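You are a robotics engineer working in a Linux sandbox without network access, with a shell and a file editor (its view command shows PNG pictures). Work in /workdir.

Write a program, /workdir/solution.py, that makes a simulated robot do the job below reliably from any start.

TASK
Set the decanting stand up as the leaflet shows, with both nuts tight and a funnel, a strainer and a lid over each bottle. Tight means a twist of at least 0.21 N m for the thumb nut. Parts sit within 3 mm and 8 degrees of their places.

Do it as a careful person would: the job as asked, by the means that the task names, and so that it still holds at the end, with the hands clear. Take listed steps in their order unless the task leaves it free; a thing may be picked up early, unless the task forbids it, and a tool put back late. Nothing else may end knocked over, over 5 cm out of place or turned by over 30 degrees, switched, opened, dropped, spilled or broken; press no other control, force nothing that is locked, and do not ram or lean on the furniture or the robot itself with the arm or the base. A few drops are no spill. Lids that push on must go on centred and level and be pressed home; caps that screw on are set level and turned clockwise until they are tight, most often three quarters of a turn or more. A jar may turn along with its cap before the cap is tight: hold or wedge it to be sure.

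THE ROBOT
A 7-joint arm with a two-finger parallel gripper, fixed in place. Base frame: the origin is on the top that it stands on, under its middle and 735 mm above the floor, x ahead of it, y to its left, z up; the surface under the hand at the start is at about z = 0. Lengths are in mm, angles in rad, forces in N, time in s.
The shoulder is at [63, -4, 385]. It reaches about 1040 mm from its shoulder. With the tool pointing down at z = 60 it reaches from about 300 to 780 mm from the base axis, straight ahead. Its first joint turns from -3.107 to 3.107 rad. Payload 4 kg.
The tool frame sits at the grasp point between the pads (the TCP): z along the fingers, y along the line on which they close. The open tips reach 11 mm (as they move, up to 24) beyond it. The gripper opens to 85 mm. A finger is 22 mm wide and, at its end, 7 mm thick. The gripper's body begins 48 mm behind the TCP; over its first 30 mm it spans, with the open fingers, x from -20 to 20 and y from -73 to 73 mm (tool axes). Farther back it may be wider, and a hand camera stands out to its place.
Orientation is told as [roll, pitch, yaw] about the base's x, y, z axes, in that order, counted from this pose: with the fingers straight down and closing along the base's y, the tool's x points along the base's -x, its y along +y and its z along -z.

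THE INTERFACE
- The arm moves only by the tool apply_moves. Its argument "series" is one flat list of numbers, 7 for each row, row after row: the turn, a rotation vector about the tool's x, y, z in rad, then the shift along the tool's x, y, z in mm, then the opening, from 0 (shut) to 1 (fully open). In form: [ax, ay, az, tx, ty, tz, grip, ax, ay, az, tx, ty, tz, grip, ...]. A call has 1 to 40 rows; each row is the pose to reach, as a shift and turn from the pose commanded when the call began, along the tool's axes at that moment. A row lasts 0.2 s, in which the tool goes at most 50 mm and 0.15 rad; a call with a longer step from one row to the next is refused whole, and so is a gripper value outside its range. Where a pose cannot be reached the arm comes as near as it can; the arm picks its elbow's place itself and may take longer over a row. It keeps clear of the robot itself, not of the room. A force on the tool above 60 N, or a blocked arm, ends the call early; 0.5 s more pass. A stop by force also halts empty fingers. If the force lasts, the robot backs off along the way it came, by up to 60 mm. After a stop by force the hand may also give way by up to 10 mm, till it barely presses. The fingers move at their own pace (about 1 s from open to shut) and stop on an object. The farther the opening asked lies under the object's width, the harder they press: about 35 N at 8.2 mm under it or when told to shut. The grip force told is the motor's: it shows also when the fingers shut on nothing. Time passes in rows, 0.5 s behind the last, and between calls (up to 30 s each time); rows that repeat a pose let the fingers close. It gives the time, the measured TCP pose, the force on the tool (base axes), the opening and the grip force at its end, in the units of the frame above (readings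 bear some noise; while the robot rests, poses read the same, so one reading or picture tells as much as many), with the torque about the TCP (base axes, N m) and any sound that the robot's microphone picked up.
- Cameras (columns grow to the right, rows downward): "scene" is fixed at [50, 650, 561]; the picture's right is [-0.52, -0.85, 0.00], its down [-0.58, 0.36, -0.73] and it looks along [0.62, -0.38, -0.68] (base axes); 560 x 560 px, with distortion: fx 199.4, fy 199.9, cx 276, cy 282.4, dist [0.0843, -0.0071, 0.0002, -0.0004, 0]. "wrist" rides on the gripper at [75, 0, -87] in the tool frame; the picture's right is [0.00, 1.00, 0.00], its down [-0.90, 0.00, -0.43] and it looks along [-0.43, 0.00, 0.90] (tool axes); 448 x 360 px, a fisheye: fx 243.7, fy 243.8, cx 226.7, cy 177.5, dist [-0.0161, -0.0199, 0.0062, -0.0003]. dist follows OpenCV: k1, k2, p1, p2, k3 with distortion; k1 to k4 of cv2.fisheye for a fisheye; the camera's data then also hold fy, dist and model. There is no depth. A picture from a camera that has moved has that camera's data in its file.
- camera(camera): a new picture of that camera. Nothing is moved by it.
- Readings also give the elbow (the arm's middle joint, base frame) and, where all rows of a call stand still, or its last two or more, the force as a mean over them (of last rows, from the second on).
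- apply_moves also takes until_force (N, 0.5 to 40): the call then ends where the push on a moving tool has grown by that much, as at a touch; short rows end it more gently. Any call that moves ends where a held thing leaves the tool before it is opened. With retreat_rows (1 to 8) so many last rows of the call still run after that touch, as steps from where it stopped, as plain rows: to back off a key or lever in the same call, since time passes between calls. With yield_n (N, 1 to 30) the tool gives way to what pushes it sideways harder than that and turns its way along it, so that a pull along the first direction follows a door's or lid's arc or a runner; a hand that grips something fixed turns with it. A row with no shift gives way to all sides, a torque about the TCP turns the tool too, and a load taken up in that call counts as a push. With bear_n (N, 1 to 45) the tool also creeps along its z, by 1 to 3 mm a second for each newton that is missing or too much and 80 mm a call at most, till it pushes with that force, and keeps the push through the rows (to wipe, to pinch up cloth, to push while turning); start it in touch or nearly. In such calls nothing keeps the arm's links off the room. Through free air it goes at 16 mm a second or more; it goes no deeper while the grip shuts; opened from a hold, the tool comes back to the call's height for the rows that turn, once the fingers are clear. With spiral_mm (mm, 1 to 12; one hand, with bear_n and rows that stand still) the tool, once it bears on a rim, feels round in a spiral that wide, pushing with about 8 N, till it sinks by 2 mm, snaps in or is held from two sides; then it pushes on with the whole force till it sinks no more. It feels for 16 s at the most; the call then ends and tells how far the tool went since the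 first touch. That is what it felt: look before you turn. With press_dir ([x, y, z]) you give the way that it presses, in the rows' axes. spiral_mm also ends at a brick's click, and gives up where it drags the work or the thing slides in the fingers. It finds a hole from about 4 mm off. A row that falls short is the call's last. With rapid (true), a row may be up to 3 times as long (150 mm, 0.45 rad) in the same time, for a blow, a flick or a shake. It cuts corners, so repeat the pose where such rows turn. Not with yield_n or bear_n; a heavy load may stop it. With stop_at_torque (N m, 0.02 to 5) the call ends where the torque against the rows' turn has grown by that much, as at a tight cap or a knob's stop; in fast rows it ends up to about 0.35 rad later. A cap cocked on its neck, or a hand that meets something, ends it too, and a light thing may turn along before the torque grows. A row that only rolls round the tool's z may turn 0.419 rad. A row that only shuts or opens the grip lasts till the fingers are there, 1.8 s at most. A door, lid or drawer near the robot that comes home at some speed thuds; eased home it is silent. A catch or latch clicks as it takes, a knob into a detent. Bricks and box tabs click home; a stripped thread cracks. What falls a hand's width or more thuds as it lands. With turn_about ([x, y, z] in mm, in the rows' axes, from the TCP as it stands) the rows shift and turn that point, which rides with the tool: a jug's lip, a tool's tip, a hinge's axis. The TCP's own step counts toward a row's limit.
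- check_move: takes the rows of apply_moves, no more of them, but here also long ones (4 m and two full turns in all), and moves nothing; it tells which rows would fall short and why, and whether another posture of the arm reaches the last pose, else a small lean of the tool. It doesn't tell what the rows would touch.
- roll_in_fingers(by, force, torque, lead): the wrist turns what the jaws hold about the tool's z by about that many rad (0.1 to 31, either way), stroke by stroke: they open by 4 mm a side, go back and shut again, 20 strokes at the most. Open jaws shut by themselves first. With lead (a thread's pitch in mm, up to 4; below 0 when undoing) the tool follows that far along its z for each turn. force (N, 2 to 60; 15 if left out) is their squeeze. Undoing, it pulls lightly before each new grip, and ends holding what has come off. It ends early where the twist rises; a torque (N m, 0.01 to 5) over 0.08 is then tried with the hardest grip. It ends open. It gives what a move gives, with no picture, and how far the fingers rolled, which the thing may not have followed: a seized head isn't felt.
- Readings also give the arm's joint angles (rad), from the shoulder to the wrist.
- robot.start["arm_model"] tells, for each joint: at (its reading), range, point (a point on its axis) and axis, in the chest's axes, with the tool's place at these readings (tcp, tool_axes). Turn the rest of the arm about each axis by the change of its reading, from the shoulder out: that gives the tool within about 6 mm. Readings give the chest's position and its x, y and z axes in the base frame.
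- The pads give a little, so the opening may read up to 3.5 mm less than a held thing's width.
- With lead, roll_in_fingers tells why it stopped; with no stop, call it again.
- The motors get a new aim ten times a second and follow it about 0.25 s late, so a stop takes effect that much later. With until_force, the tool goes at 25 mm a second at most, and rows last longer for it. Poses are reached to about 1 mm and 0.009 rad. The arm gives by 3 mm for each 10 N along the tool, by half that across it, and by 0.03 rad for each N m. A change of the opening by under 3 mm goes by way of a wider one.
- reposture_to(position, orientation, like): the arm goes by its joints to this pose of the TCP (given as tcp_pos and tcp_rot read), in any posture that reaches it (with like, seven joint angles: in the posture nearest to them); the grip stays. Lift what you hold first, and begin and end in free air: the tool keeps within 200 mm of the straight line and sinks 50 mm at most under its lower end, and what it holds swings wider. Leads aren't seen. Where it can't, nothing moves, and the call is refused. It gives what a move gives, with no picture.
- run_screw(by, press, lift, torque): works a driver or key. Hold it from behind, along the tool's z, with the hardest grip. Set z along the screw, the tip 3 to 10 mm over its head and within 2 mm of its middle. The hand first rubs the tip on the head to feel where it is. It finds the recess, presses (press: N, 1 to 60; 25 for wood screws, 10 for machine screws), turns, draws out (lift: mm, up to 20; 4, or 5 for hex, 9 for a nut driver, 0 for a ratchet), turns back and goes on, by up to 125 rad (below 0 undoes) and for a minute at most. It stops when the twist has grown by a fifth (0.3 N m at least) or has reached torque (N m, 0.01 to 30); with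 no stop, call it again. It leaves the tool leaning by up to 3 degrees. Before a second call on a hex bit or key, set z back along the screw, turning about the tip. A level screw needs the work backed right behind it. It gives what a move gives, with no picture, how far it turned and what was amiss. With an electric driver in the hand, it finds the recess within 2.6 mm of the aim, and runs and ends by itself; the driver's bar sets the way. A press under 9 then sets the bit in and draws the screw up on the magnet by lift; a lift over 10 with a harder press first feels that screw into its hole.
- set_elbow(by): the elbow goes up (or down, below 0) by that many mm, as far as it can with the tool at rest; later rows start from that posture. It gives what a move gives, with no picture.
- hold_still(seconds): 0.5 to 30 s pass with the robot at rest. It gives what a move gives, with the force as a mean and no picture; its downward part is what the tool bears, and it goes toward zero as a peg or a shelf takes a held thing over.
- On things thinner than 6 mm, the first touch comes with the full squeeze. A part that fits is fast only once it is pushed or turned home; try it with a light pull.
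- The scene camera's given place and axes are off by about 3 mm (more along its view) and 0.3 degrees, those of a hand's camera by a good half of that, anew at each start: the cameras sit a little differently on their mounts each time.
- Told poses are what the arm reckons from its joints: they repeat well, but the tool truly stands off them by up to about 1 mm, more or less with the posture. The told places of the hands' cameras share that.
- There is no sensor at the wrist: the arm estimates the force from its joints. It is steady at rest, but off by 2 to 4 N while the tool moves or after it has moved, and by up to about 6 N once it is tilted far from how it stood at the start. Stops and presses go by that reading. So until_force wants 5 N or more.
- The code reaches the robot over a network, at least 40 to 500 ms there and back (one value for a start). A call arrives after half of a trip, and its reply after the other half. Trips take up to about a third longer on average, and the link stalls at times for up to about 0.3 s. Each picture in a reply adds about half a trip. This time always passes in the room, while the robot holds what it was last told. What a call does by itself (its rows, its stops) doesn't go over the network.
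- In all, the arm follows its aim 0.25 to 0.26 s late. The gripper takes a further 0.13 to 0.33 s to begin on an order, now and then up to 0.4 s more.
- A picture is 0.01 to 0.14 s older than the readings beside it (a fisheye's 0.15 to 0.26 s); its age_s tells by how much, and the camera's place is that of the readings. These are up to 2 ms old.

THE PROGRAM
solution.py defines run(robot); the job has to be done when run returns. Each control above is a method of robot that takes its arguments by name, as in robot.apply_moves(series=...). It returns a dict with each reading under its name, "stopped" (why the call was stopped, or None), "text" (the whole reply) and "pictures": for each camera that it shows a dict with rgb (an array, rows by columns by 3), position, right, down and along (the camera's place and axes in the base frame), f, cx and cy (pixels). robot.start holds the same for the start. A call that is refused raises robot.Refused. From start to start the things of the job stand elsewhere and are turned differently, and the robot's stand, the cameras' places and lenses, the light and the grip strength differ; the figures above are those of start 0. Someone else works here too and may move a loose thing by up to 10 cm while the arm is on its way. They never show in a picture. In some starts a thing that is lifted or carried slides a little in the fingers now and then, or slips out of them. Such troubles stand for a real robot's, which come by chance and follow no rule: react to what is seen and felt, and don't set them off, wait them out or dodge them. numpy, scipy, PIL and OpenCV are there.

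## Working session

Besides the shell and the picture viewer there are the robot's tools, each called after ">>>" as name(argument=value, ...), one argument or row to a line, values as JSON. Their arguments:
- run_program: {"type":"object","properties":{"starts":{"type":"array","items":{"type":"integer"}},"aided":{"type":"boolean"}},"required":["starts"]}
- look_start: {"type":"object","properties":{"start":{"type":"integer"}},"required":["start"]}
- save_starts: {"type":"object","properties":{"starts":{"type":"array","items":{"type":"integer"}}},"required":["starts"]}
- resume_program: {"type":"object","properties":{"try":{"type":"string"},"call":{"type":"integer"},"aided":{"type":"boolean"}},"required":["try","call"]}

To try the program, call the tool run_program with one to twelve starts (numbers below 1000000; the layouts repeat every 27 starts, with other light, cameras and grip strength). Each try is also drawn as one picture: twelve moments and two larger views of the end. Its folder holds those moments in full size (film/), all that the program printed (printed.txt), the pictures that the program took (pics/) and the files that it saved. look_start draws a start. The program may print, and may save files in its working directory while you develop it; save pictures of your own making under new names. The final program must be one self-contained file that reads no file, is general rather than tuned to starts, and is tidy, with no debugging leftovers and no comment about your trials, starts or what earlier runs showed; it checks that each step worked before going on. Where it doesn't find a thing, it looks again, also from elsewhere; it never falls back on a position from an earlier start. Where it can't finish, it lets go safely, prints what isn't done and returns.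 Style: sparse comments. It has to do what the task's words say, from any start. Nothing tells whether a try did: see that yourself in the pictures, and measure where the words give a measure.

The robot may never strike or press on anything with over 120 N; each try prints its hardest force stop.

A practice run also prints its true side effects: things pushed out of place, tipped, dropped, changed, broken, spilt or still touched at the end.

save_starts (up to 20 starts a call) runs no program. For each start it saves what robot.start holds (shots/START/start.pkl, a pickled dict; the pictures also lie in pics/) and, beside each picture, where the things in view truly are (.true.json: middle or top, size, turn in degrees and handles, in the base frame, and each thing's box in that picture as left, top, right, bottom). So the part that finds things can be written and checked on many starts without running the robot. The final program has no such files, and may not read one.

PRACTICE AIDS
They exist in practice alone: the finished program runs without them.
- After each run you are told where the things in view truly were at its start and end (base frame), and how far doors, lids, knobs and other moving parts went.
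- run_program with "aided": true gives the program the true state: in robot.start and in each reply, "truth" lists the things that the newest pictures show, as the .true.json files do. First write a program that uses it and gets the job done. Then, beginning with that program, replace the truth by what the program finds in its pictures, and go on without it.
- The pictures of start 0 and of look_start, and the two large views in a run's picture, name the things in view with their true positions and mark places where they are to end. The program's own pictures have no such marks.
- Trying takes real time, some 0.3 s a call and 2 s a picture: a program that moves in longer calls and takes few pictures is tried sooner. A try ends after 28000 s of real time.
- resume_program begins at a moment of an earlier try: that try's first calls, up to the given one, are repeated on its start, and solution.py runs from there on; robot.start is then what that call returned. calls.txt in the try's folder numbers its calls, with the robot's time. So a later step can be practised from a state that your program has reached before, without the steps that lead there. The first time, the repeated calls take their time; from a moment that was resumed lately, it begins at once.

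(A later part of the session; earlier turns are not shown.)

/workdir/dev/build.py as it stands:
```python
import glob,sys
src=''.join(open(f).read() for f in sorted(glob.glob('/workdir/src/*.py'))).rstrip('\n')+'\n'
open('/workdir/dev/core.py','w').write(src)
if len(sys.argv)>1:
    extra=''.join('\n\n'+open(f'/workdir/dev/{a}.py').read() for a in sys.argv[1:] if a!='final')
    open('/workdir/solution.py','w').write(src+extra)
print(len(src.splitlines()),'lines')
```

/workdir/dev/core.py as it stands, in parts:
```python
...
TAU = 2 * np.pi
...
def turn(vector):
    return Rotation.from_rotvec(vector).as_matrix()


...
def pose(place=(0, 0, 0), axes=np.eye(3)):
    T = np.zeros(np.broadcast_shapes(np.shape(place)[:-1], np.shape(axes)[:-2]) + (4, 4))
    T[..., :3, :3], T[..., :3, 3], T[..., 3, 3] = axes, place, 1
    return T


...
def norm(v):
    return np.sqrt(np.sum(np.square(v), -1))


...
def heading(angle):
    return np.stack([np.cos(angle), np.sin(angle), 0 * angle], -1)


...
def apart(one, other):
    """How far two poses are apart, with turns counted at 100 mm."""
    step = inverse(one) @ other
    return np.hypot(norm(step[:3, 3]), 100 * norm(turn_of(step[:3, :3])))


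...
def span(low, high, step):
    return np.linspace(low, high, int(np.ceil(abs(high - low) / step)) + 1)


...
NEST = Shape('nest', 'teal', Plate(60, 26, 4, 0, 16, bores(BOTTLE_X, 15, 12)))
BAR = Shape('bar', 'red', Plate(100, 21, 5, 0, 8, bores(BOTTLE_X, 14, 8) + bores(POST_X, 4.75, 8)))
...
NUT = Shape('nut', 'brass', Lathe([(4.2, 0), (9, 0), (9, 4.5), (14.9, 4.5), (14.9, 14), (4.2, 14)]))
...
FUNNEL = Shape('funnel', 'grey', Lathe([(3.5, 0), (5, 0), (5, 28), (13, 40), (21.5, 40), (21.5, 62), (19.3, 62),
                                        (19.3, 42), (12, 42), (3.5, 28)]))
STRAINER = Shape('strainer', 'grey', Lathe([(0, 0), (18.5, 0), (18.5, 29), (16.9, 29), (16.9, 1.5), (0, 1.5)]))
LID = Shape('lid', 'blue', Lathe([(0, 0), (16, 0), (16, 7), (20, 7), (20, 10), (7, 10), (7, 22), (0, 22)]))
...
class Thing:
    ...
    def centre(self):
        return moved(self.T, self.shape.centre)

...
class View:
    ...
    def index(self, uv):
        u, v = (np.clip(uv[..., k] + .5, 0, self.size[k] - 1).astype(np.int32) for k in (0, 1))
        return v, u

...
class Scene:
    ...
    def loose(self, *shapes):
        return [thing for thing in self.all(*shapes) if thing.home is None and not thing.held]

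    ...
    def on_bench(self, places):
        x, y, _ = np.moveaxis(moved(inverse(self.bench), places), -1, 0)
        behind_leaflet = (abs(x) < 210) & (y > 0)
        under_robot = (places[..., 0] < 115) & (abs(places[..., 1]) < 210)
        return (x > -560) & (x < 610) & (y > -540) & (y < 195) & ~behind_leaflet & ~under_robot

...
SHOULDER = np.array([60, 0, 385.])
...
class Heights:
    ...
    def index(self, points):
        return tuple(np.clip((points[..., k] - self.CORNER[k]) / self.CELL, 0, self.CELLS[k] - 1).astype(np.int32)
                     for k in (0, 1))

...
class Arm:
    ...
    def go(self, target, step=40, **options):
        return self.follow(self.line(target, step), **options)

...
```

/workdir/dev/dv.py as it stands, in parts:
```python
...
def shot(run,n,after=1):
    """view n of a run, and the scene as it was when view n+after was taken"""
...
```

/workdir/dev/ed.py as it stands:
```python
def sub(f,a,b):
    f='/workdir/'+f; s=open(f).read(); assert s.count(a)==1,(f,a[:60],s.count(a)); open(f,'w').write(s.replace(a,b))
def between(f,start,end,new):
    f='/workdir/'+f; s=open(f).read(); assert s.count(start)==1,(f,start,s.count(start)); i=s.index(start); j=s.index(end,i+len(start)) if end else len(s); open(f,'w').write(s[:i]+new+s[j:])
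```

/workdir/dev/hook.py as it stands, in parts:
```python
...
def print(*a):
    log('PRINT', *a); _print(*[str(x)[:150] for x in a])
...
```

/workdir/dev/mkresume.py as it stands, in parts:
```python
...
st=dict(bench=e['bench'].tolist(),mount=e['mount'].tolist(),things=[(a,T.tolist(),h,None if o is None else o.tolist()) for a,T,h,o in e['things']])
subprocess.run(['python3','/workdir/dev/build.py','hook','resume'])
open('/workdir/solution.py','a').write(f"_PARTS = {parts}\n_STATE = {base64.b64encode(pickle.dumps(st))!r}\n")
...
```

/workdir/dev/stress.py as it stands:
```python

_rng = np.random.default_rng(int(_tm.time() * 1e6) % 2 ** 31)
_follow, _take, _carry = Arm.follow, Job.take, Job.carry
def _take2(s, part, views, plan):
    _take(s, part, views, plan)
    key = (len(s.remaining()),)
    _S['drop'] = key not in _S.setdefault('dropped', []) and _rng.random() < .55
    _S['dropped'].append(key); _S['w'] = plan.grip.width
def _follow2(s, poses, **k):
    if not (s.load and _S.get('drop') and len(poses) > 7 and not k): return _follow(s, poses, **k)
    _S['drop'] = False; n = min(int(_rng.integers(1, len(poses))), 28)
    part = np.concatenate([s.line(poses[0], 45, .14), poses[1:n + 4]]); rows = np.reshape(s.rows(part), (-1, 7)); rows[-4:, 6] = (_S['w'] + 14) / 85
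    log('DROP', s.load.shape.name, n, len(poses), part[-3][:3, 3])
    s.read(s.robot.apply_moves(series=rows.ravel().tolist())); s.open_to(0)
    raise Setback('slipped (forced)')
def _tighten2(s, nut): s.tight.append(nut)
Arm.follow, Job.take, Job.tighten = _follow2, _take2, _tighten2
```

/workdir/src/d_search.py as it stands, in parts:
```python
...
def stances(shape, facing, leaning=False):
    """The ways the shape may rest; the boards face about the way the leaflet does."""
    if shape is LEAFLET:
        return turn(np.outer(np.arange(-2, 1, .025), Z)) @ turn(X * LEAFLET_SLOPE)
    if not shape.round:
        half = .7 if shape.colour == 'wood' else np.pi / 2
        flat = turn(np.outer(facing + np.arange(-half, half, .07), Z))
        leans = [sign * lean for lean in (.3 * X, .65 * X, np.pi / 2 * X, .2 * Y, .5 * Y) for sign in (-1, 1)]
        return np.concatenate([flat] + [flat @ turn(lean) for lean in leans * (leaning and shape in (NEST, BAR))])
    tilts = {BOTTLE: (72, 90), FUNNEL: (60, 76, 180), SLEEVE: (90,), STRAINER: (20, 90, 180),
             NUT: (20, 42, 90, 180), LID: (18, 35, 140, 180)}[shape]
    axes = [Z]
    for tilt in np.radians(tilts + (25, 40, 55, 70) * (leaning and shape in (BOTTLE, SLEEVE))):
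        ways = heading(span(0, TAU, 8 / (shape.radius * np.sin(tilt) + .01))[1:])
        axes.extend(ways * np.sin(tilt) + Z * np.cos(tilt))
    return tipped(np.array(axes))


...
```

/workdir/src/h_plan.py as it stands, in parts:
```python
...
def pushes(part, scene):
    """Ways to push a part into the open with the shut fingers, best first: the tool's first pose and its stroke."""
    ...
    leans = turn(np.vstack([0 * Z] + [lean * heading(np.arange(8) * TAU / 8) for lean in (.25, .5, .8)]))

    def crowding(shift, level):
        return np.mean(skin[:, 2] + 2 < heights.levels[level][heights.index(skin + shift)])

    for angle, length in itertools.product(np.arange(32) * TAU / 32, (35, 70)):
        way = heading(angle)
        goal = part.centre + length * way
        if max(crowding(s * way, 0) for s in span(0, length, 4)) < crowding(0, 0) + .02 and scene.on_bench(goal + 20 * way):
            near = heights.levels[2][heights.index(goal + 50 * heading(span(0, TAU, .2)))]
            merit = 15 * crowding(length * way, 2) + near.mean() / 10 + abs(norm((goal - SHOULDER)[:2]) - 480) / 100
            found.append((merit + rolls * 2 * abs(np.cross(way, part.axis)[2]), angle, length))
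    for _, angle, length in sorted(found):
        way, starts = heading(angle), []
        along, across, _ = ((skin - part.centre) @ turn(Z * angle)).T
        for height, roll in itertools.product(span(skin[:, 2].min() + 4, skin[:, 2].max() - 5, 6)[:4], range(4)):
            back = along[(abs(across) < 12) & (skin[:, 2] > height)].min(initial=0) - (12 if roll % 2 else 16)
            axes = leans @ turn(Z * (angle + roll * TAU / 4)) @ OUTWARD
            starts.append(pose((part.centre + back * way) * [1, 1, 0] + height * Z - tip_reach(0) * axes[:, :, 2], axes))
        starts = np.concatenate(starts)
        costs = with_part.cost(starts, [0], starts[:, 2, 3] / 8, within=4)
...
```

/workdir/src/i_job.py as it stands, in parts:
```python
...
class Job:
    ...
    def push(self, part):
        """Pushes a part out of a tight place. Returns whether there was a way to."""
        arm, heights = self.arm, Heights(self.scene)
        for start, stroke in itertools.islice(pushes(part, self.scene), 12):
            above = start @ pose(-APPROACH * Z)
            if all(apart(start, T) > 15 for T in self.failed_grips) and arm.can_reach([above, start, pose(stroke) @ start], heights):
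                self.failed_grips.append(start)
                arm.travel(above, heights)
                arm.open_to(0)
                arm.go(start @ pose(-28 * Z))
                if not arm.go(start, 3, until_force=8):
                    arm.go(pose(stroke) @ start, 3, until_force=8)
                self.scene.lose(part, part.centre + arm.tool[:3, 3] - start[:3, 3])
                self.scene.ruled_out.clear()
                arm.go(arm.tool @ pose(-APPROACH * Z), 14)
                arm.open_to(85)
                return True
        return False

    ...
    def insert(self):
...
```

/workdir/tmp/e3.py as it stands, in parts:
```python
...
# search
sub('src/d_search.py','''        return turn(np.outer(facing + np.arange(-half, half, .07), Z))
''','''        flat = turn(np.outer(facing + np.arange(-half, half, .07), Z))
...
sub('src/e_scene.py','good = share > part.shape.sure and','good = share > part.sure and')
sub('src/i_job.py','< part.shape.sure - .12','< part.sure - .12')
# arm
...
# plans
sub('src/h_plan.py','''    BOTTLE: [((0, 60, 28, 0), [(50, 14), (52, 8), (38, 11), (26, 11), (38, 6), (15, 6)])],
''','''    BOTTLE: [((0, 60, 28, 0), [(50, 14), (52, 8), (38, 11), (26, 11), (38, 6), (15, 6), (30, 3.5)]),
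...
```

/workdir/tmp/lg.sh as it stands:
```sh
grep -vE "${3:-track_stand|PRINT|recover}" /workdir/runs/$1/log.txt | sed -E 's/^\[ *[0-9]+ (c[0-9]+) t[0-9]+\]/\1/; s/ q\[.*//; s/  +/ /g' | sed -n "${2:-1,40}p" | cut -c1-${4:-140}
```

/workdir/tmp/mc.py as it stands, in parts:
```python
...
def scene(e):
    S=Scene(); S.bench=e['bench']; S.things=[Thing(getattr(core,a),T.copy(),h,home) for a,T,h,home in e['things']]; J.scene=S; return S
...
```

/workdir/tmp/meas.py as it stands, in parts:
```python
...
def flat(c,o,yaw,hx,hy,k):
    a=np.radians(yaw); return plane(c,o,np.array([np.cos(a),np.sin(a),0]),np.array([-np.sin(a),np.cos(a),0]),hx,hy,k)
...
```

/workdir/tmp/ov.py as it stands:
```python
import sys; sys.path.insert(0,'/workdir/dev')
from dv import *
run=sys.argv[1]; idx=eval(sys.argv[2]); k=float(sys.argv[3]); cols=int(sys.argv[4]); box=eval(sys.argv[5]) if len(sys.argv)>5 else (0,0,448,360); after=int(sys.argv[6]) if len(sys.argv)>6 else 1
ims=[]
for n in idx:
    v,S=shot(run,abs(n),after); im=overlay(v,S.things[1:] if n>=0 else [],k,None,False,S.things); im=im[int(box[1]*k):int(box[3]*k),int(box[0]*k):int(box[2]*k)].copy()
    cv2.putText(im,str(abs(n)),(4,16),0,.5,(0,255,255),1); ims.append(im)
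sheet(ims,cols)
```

>>> resume_program(
  try="025_start117",
  call=639,
  aided=true,
)

```text
start 117: the program ran to its end; ended at 1524 s after 106 calls; force stops 0; side effects: ds nut was dropped, not set down; ds tray was dropped, not set down; ds bar was dropped, not set down; picture: runs/027_start117/film.png
truly, at the start (base frame, mm): steel stand base middle [275.0, 287.0, 70.0], turned -2.0 degrees; bottle nest middle [-115.0, 512.0, 8.0], turned 82.0 degrees; funnel bar middle [35.0, 285.0, 21.0], turned 0.0 degrees; spacer sleeve middle [110.0, 362.0, 59.0], turned 0.0 degrees; open frosted bottle middle [385.0, 359.0, 14.0], turned 90.0 degrees; cup funnel middle [273.0, 167.0, 31.0], turned -139.0 degrees; strainer cup middle [639.0, 395.0, 19.0], turned -159.0 degrees; dust lid middle [607.0, 273.0, 19.0], turned -82.0 degrees; spacer sleeve middle [50.0, 362.0, 59.0], turned 0.0 degrees; open frosted bottle middle [554.0, 486.0, 40.0], turned -155.0 degrees; cup funnel middle [714.0, 273.0, 31.0], turned 78.0 degrees; strainer cup middle [725.0, 185.0, 15.0], turned -157.0 degrees; dust lid middle [523.0, 166.0, 19.0], turned 166.0 degrees; thumb nut middle [83.0, 232.0, 15.0], turned -111.0 degrees; thumb nut middle [-133.0, 339.0, 7.0], turned 78.0 degrees; decanting stand leaflet middle [268.0, 512.0, 133.0], turned -1.0 degrees
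truly, at the end (base frame, mm): steel stand base middle [275.0, 287.0, 70.0], turned -2.0 degrees; bottle nest middle [274.0, 287.0, 18.0], turned 179.0 degrees; funnel bar middle [275.0, 287.0, 120.0], turned -1.0 degrees; spacer sleeve middle [193.0, 289.0, 65.0], turned -61.0 degrees; open frosted bottle middle [244.0, 287.0, 54.0], turned 143.0 degrees; cup funnel middle [273.0, 167.0, 31.0], turned -139.0 degrees; strainer cup middle [639.0, 395.0, 19.0], turned -159.0 degrees; dust lid middle [607.0, 273.0, 19.0], turned -82.0 degrees; spacer sleeve middle [357.0, 284.0, 65.0], turned 9.0 degrees; open frosted bottle middle [306.0, 286.0, 54.0], turned -66.0 degrees; cup funnel middle [714.0, 273.0, 31.0], turned 78.0 degrees; strainer cup middle [725.0, 185.0, 15.0], turned -157.0 degrees; dust lid middle [523.0, 166.0, 19.0], turned 166.0 degrees; thumb nut middle [160.0, 270.0, 13.0], turned 154.0 degrees; first decanting stand parts board middle [35.0, 279.0, 12.0], turned 0.0 degrees; decanting stand leaflet middle [268.0, 512.0, 133.0], turned -1.0 degrees
Setback: there is no way to grip the nut
Setback: there is no way to grip the nut
Setback: there is no way to grip the nut
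Setback: there is no way to grip the nut
Setback: there is no way to grip the nut
Setback: there is no way to grip the nut
Setback: there is no way to grip the nut
Setback: there is no way to grip the nut
Stopped, as there is no way to grip the nut.
Not done: fit a nut, fit a nut, fit a funnel, fit a funnel, fit a strainer, fit a strainer, fit a lid, fit a lid, tighten a nut, tighten a nut.
```

```bash
cd /workdir && sh tmp/lg.sh 027_start117 1,22 "track_stand|PRINT|recover|install|make_room" 200; OPENBLAS_NUM_THREADS=1 python3 tmp/ov.py 027_start117 '[0,1,2,3,4,5]' 1 3; tail -1 runs/027_start117/log.txt
```

```text
c2 hold_still None [161.4, 234.8, 146.9] F [0.6, 2.2, -3.4]
c6 measure nut@[161.2 276.7 13.4]T53 [v0 v1] -> True nut@[161.2 276.3 13.4]T55 0.66
c12 lose nut@[161.2 276.3 13.4]T55 [160.1 258.5 16. ] -> None 
c14 push nut@[161.2 276.3 13.4]T55 -> True 
c24 measure nut@[161.1 270. 13.3]T53 [v4 v5] -> True nut@[159.7 269.7 13.6]T55 0.71
c24 push nut@[159.7 269.7 13.6]T55 -> False 
c24 lose nut@[159.7 269.7 13.6]T55 -> None 
c35 measure nut@[161.4 270.4 13.2]T52 [v8 v9] -> True nut@[159.5 270.3 13.8]T56 0.71
c35 push nut@[159.5 270.3 13.8]T56 -> False 
c35 lose nut@[159.5 270.3 13.8]T56 -> None 
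c46 measure nut@[161. 270.2 13.3]T54 [v12 v13] -> True nut@[159.7 270. 13.7]T55 0.67
c46 push nut@[159.7 270. 13.7]T55 -> False 
c46 lose nut@[159.7 270. 13.7]T55 -> None 
c57 measure nut@[161.1 270.4 13.2]T53 [v16 v17] -> True nut@[159.9 270.3 13.5]T55 0.72
c57 push nut@[159.9 270.3 13.5]T55 -> False 
c57 lose nut@[159.9 270.3 13.5]T55 -> None 
c68 measure nut@[161.2 270.6 13.2]T52 [v20 v21] -> True nut@[159.7 270.3 13.6]T55 0.73
c68 push nut@[159.7 270.3 13.6]T55 -> False 
c68 lose nut@[159.7 270.3 13.6]T55 -> None 
c79 measure nut@[161.3 270.4 13.3]T54 [v24 v25] -> True nut@[159.7 270.2 13.7]T56 0.69
c79 push nut@[159.7 270.2 13.7]T56 -> False 
c79 lose nut@[159.7 270.2 13.7]T56 -> None 
[2149 c105 t1524] END cpu 177 MB 175
```

View /workdir/tmp/a.png

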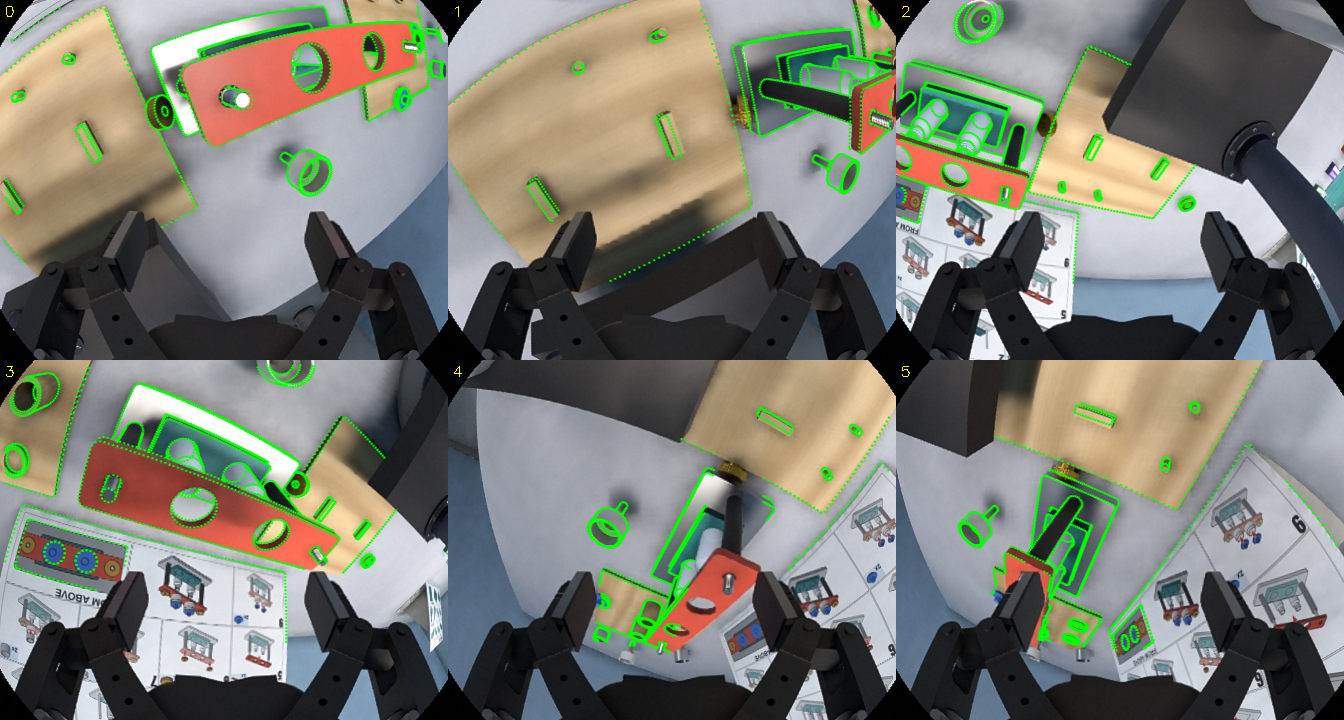

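```bash
cd /workdir && python3 - <<'EOF'
import sys; sys.path.insert(0,'/workdir/dev')
from ed import *
sub('src/h_plan.py','''        if max(crowding(s * way, 0) for s in span(0, length, 4)) < crowding(0, 0) + .02 and scene.on_bench(goal + 20 * way):
            near = heights.levels[2][heights.index(goal + 50 * heading(span(0, TAU, .2)))]
            merit = 15 * crowding(length * way, 2) + near.mean() / 10 + abs(norm((goal - SHOULDER)[:2]) - 480) / 100
            found.append((merit + rolls * 2 * abs(np.cross(way, part.axis)[2]), angle, length))
''','''        hindrance = max(crowding(s * way, 0) for s in span(0, length, 4)) - crowding(0, 0)
        if hindrance < .1 and scene.on_bench(goal + 20 * way):
            near = heights.levels[2][heights.index(goal + 50 * heading(span(0, TAU, .2)))]
            merit = 100 * hindrance + 15 * crowding(length * way, 2) + near.mean() / 10
            merit += abs(norm((goal - SHOULDER)[:2]) - 480) / 100 + rolls * 2 * abs(np.cross(way, part.axis)[2])
            found.append((merit, angle, length))
''')
sub('src/i_job.py','apart(start, T) > 15 for T','apart(start, T) > 4 for T')
sub('src/i_job.py','arm.go(pose(stroke) @ start, 3, until_force=8)','arm.go(pose(stroke) @ start, 3, until_force=16)')
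sub('src/d_search.py','[flat @ turn(lean) for lean in','[flat[::2] @ turn(lean) for lean in')
EOF
python3 dev/mkresume.py 025_start117 139 1; OPENBLAS_NUM_THREADS=1 python3 - <<'EOF'
import sys; sys.path.insert(0,'/workdir/dev')
from dv import *
for n in (0,8):
    v,S=shot('027_start117',n,0); part=min(S.loose(NUT),key=lambda t:norm(t.centre[:2]-(160,270))); print([(s[:3,3],s[:3,2],d) for s,d in pushes(part,S)])
EOF
```

```text
1872 lines
call 639
[(array([149.14, 314.89,  36.  ]), array([ 0.51, -0.51, -0.7 ]), array([ -0., -40.,   0.]))]
[(array([149.29, 308.94,  35.76]), array([ 0.51, -0.51, -0.7 ]), array([ -0., -40.,   0.]))]
```

>>> resume_program(
  try="025_start117",
  call=639,
  aided=true,
)

```text
start 117: the program ran to its end; ended at 1349 s after 83 calls; force stops 0; side effects: ds nut was dropped, not set down; ds tray was dropped, not set down; ds bar was dropped, not set down; picture: runs/028_start117/film.png
truly, at the start (base frame, mm): steel stand base middle [275.0, 287.0, 70.0], turned -2.0 degrees; bottle nest middle [-115.0, 512.0, 8.0], turned 82.0 degrees; funnel bar middle [35.0, 285.0, 21.0], turned 0.0 degrees; spacer sleeve middle [110.0, 362.0, 59.0], turned 0.0 degrees; open frosted bottle middle [385.0, 359.0, 14.0], turned 90.0 degrees; cup funnel middle [273.0, 167.0, 31.0], turned -139.0 degrees; strainer cup middle [639.0, 395.0, 19.0], turned -159.0 degrees; dust lid middle [607.0, 273.0, 19.0], turned -82.0 degrees; spacer sleeve middle [50.0, 362.0, 59.0], turned 0.0 degrees; open frosted bottle middle [554.0, 486.0, 40.0], turned -155.0 degrees; cup funnel middle [714.0, 273.0, 31.0], turned 78.0 degrees; strainer cup middle [725.0, 185.0, 15.0], turned -157.0 degrees; dust lid middle [523.0, 166.0,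 19.0], turned 166.0 degrees; thumb nut middle [83.0, 232.0, 15.0], turned -111.0 degrees; thumb nut middle [-133.0, 339.0, 7.0], turned 78.0 degrees; decanting stand leaflet middle [268.0, 512.0, 133.0], turned -1.0 degrees
truly, at the end (base frame, mm): steel stand base middle [275.0, 287.0, 70.0], turned -2.0 degrees; bottle nest middle [274.0, 287.0, 18.0], turned 179.0 degrees; funnel bar middle [275.0, 287.0, 120.0], turned -1.0 degrees; spacer sleeve middle [193.0, 289.0, 65.0], turned -61.0 degrees; open frosted bottle middle [244.0, 287.0, 54.0], turned 143.0 degrees; cup funnel middle [273.0, 167.0, 31.0], turned -139.0 degrees; strainer cup middle [639.0, 395.0, 19.0], turned -159.0 degrees; dust lid middle [607.0, 273.0, 19.0], turned -82.0 degrees; spacer sleeve middle [357.0, 284.0, 65.0], turned 9.0 degrees; open frosted bottle middle [306.0, 286.0, 54.0], turned -66.0 degrees; cup funnel middle [714.0, 273.0, 31.0], turned 78.0 degrees; strainer cup middle [725.0, 185.0, 15.0], turned -157.0 degrees; dust lid middle [523.0, 166.0, 19.0], turned 166.0 degrees; thumb nut middle [193.0, 289.0, 138.0], turned -164.0 degrees; thumb nut middle [-133.0, 339.0, 7.0], turned 78.0 degrees; first decanting stand parts board middle [35.0, 279.0, 12.0], turned 0.0 degrees
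Not done: tighten a nut, tighten a nut.
```

```bash
cd /workdir && python3 - <<'EOF'
import sys; sys.path.insert(0,'/workdir/dev')
from ed import *
sub('dev/stress.py','_rng.random() < .55',"_rng.random() < {NEST: 1, NUT: .7, STRAINER: .8, LID: .7, BAR: .5, FUNNEL: .4}.get(part.shape, .2)")
EOF
python3 dev/build.py hook stress
```

```text
1872 lines
```

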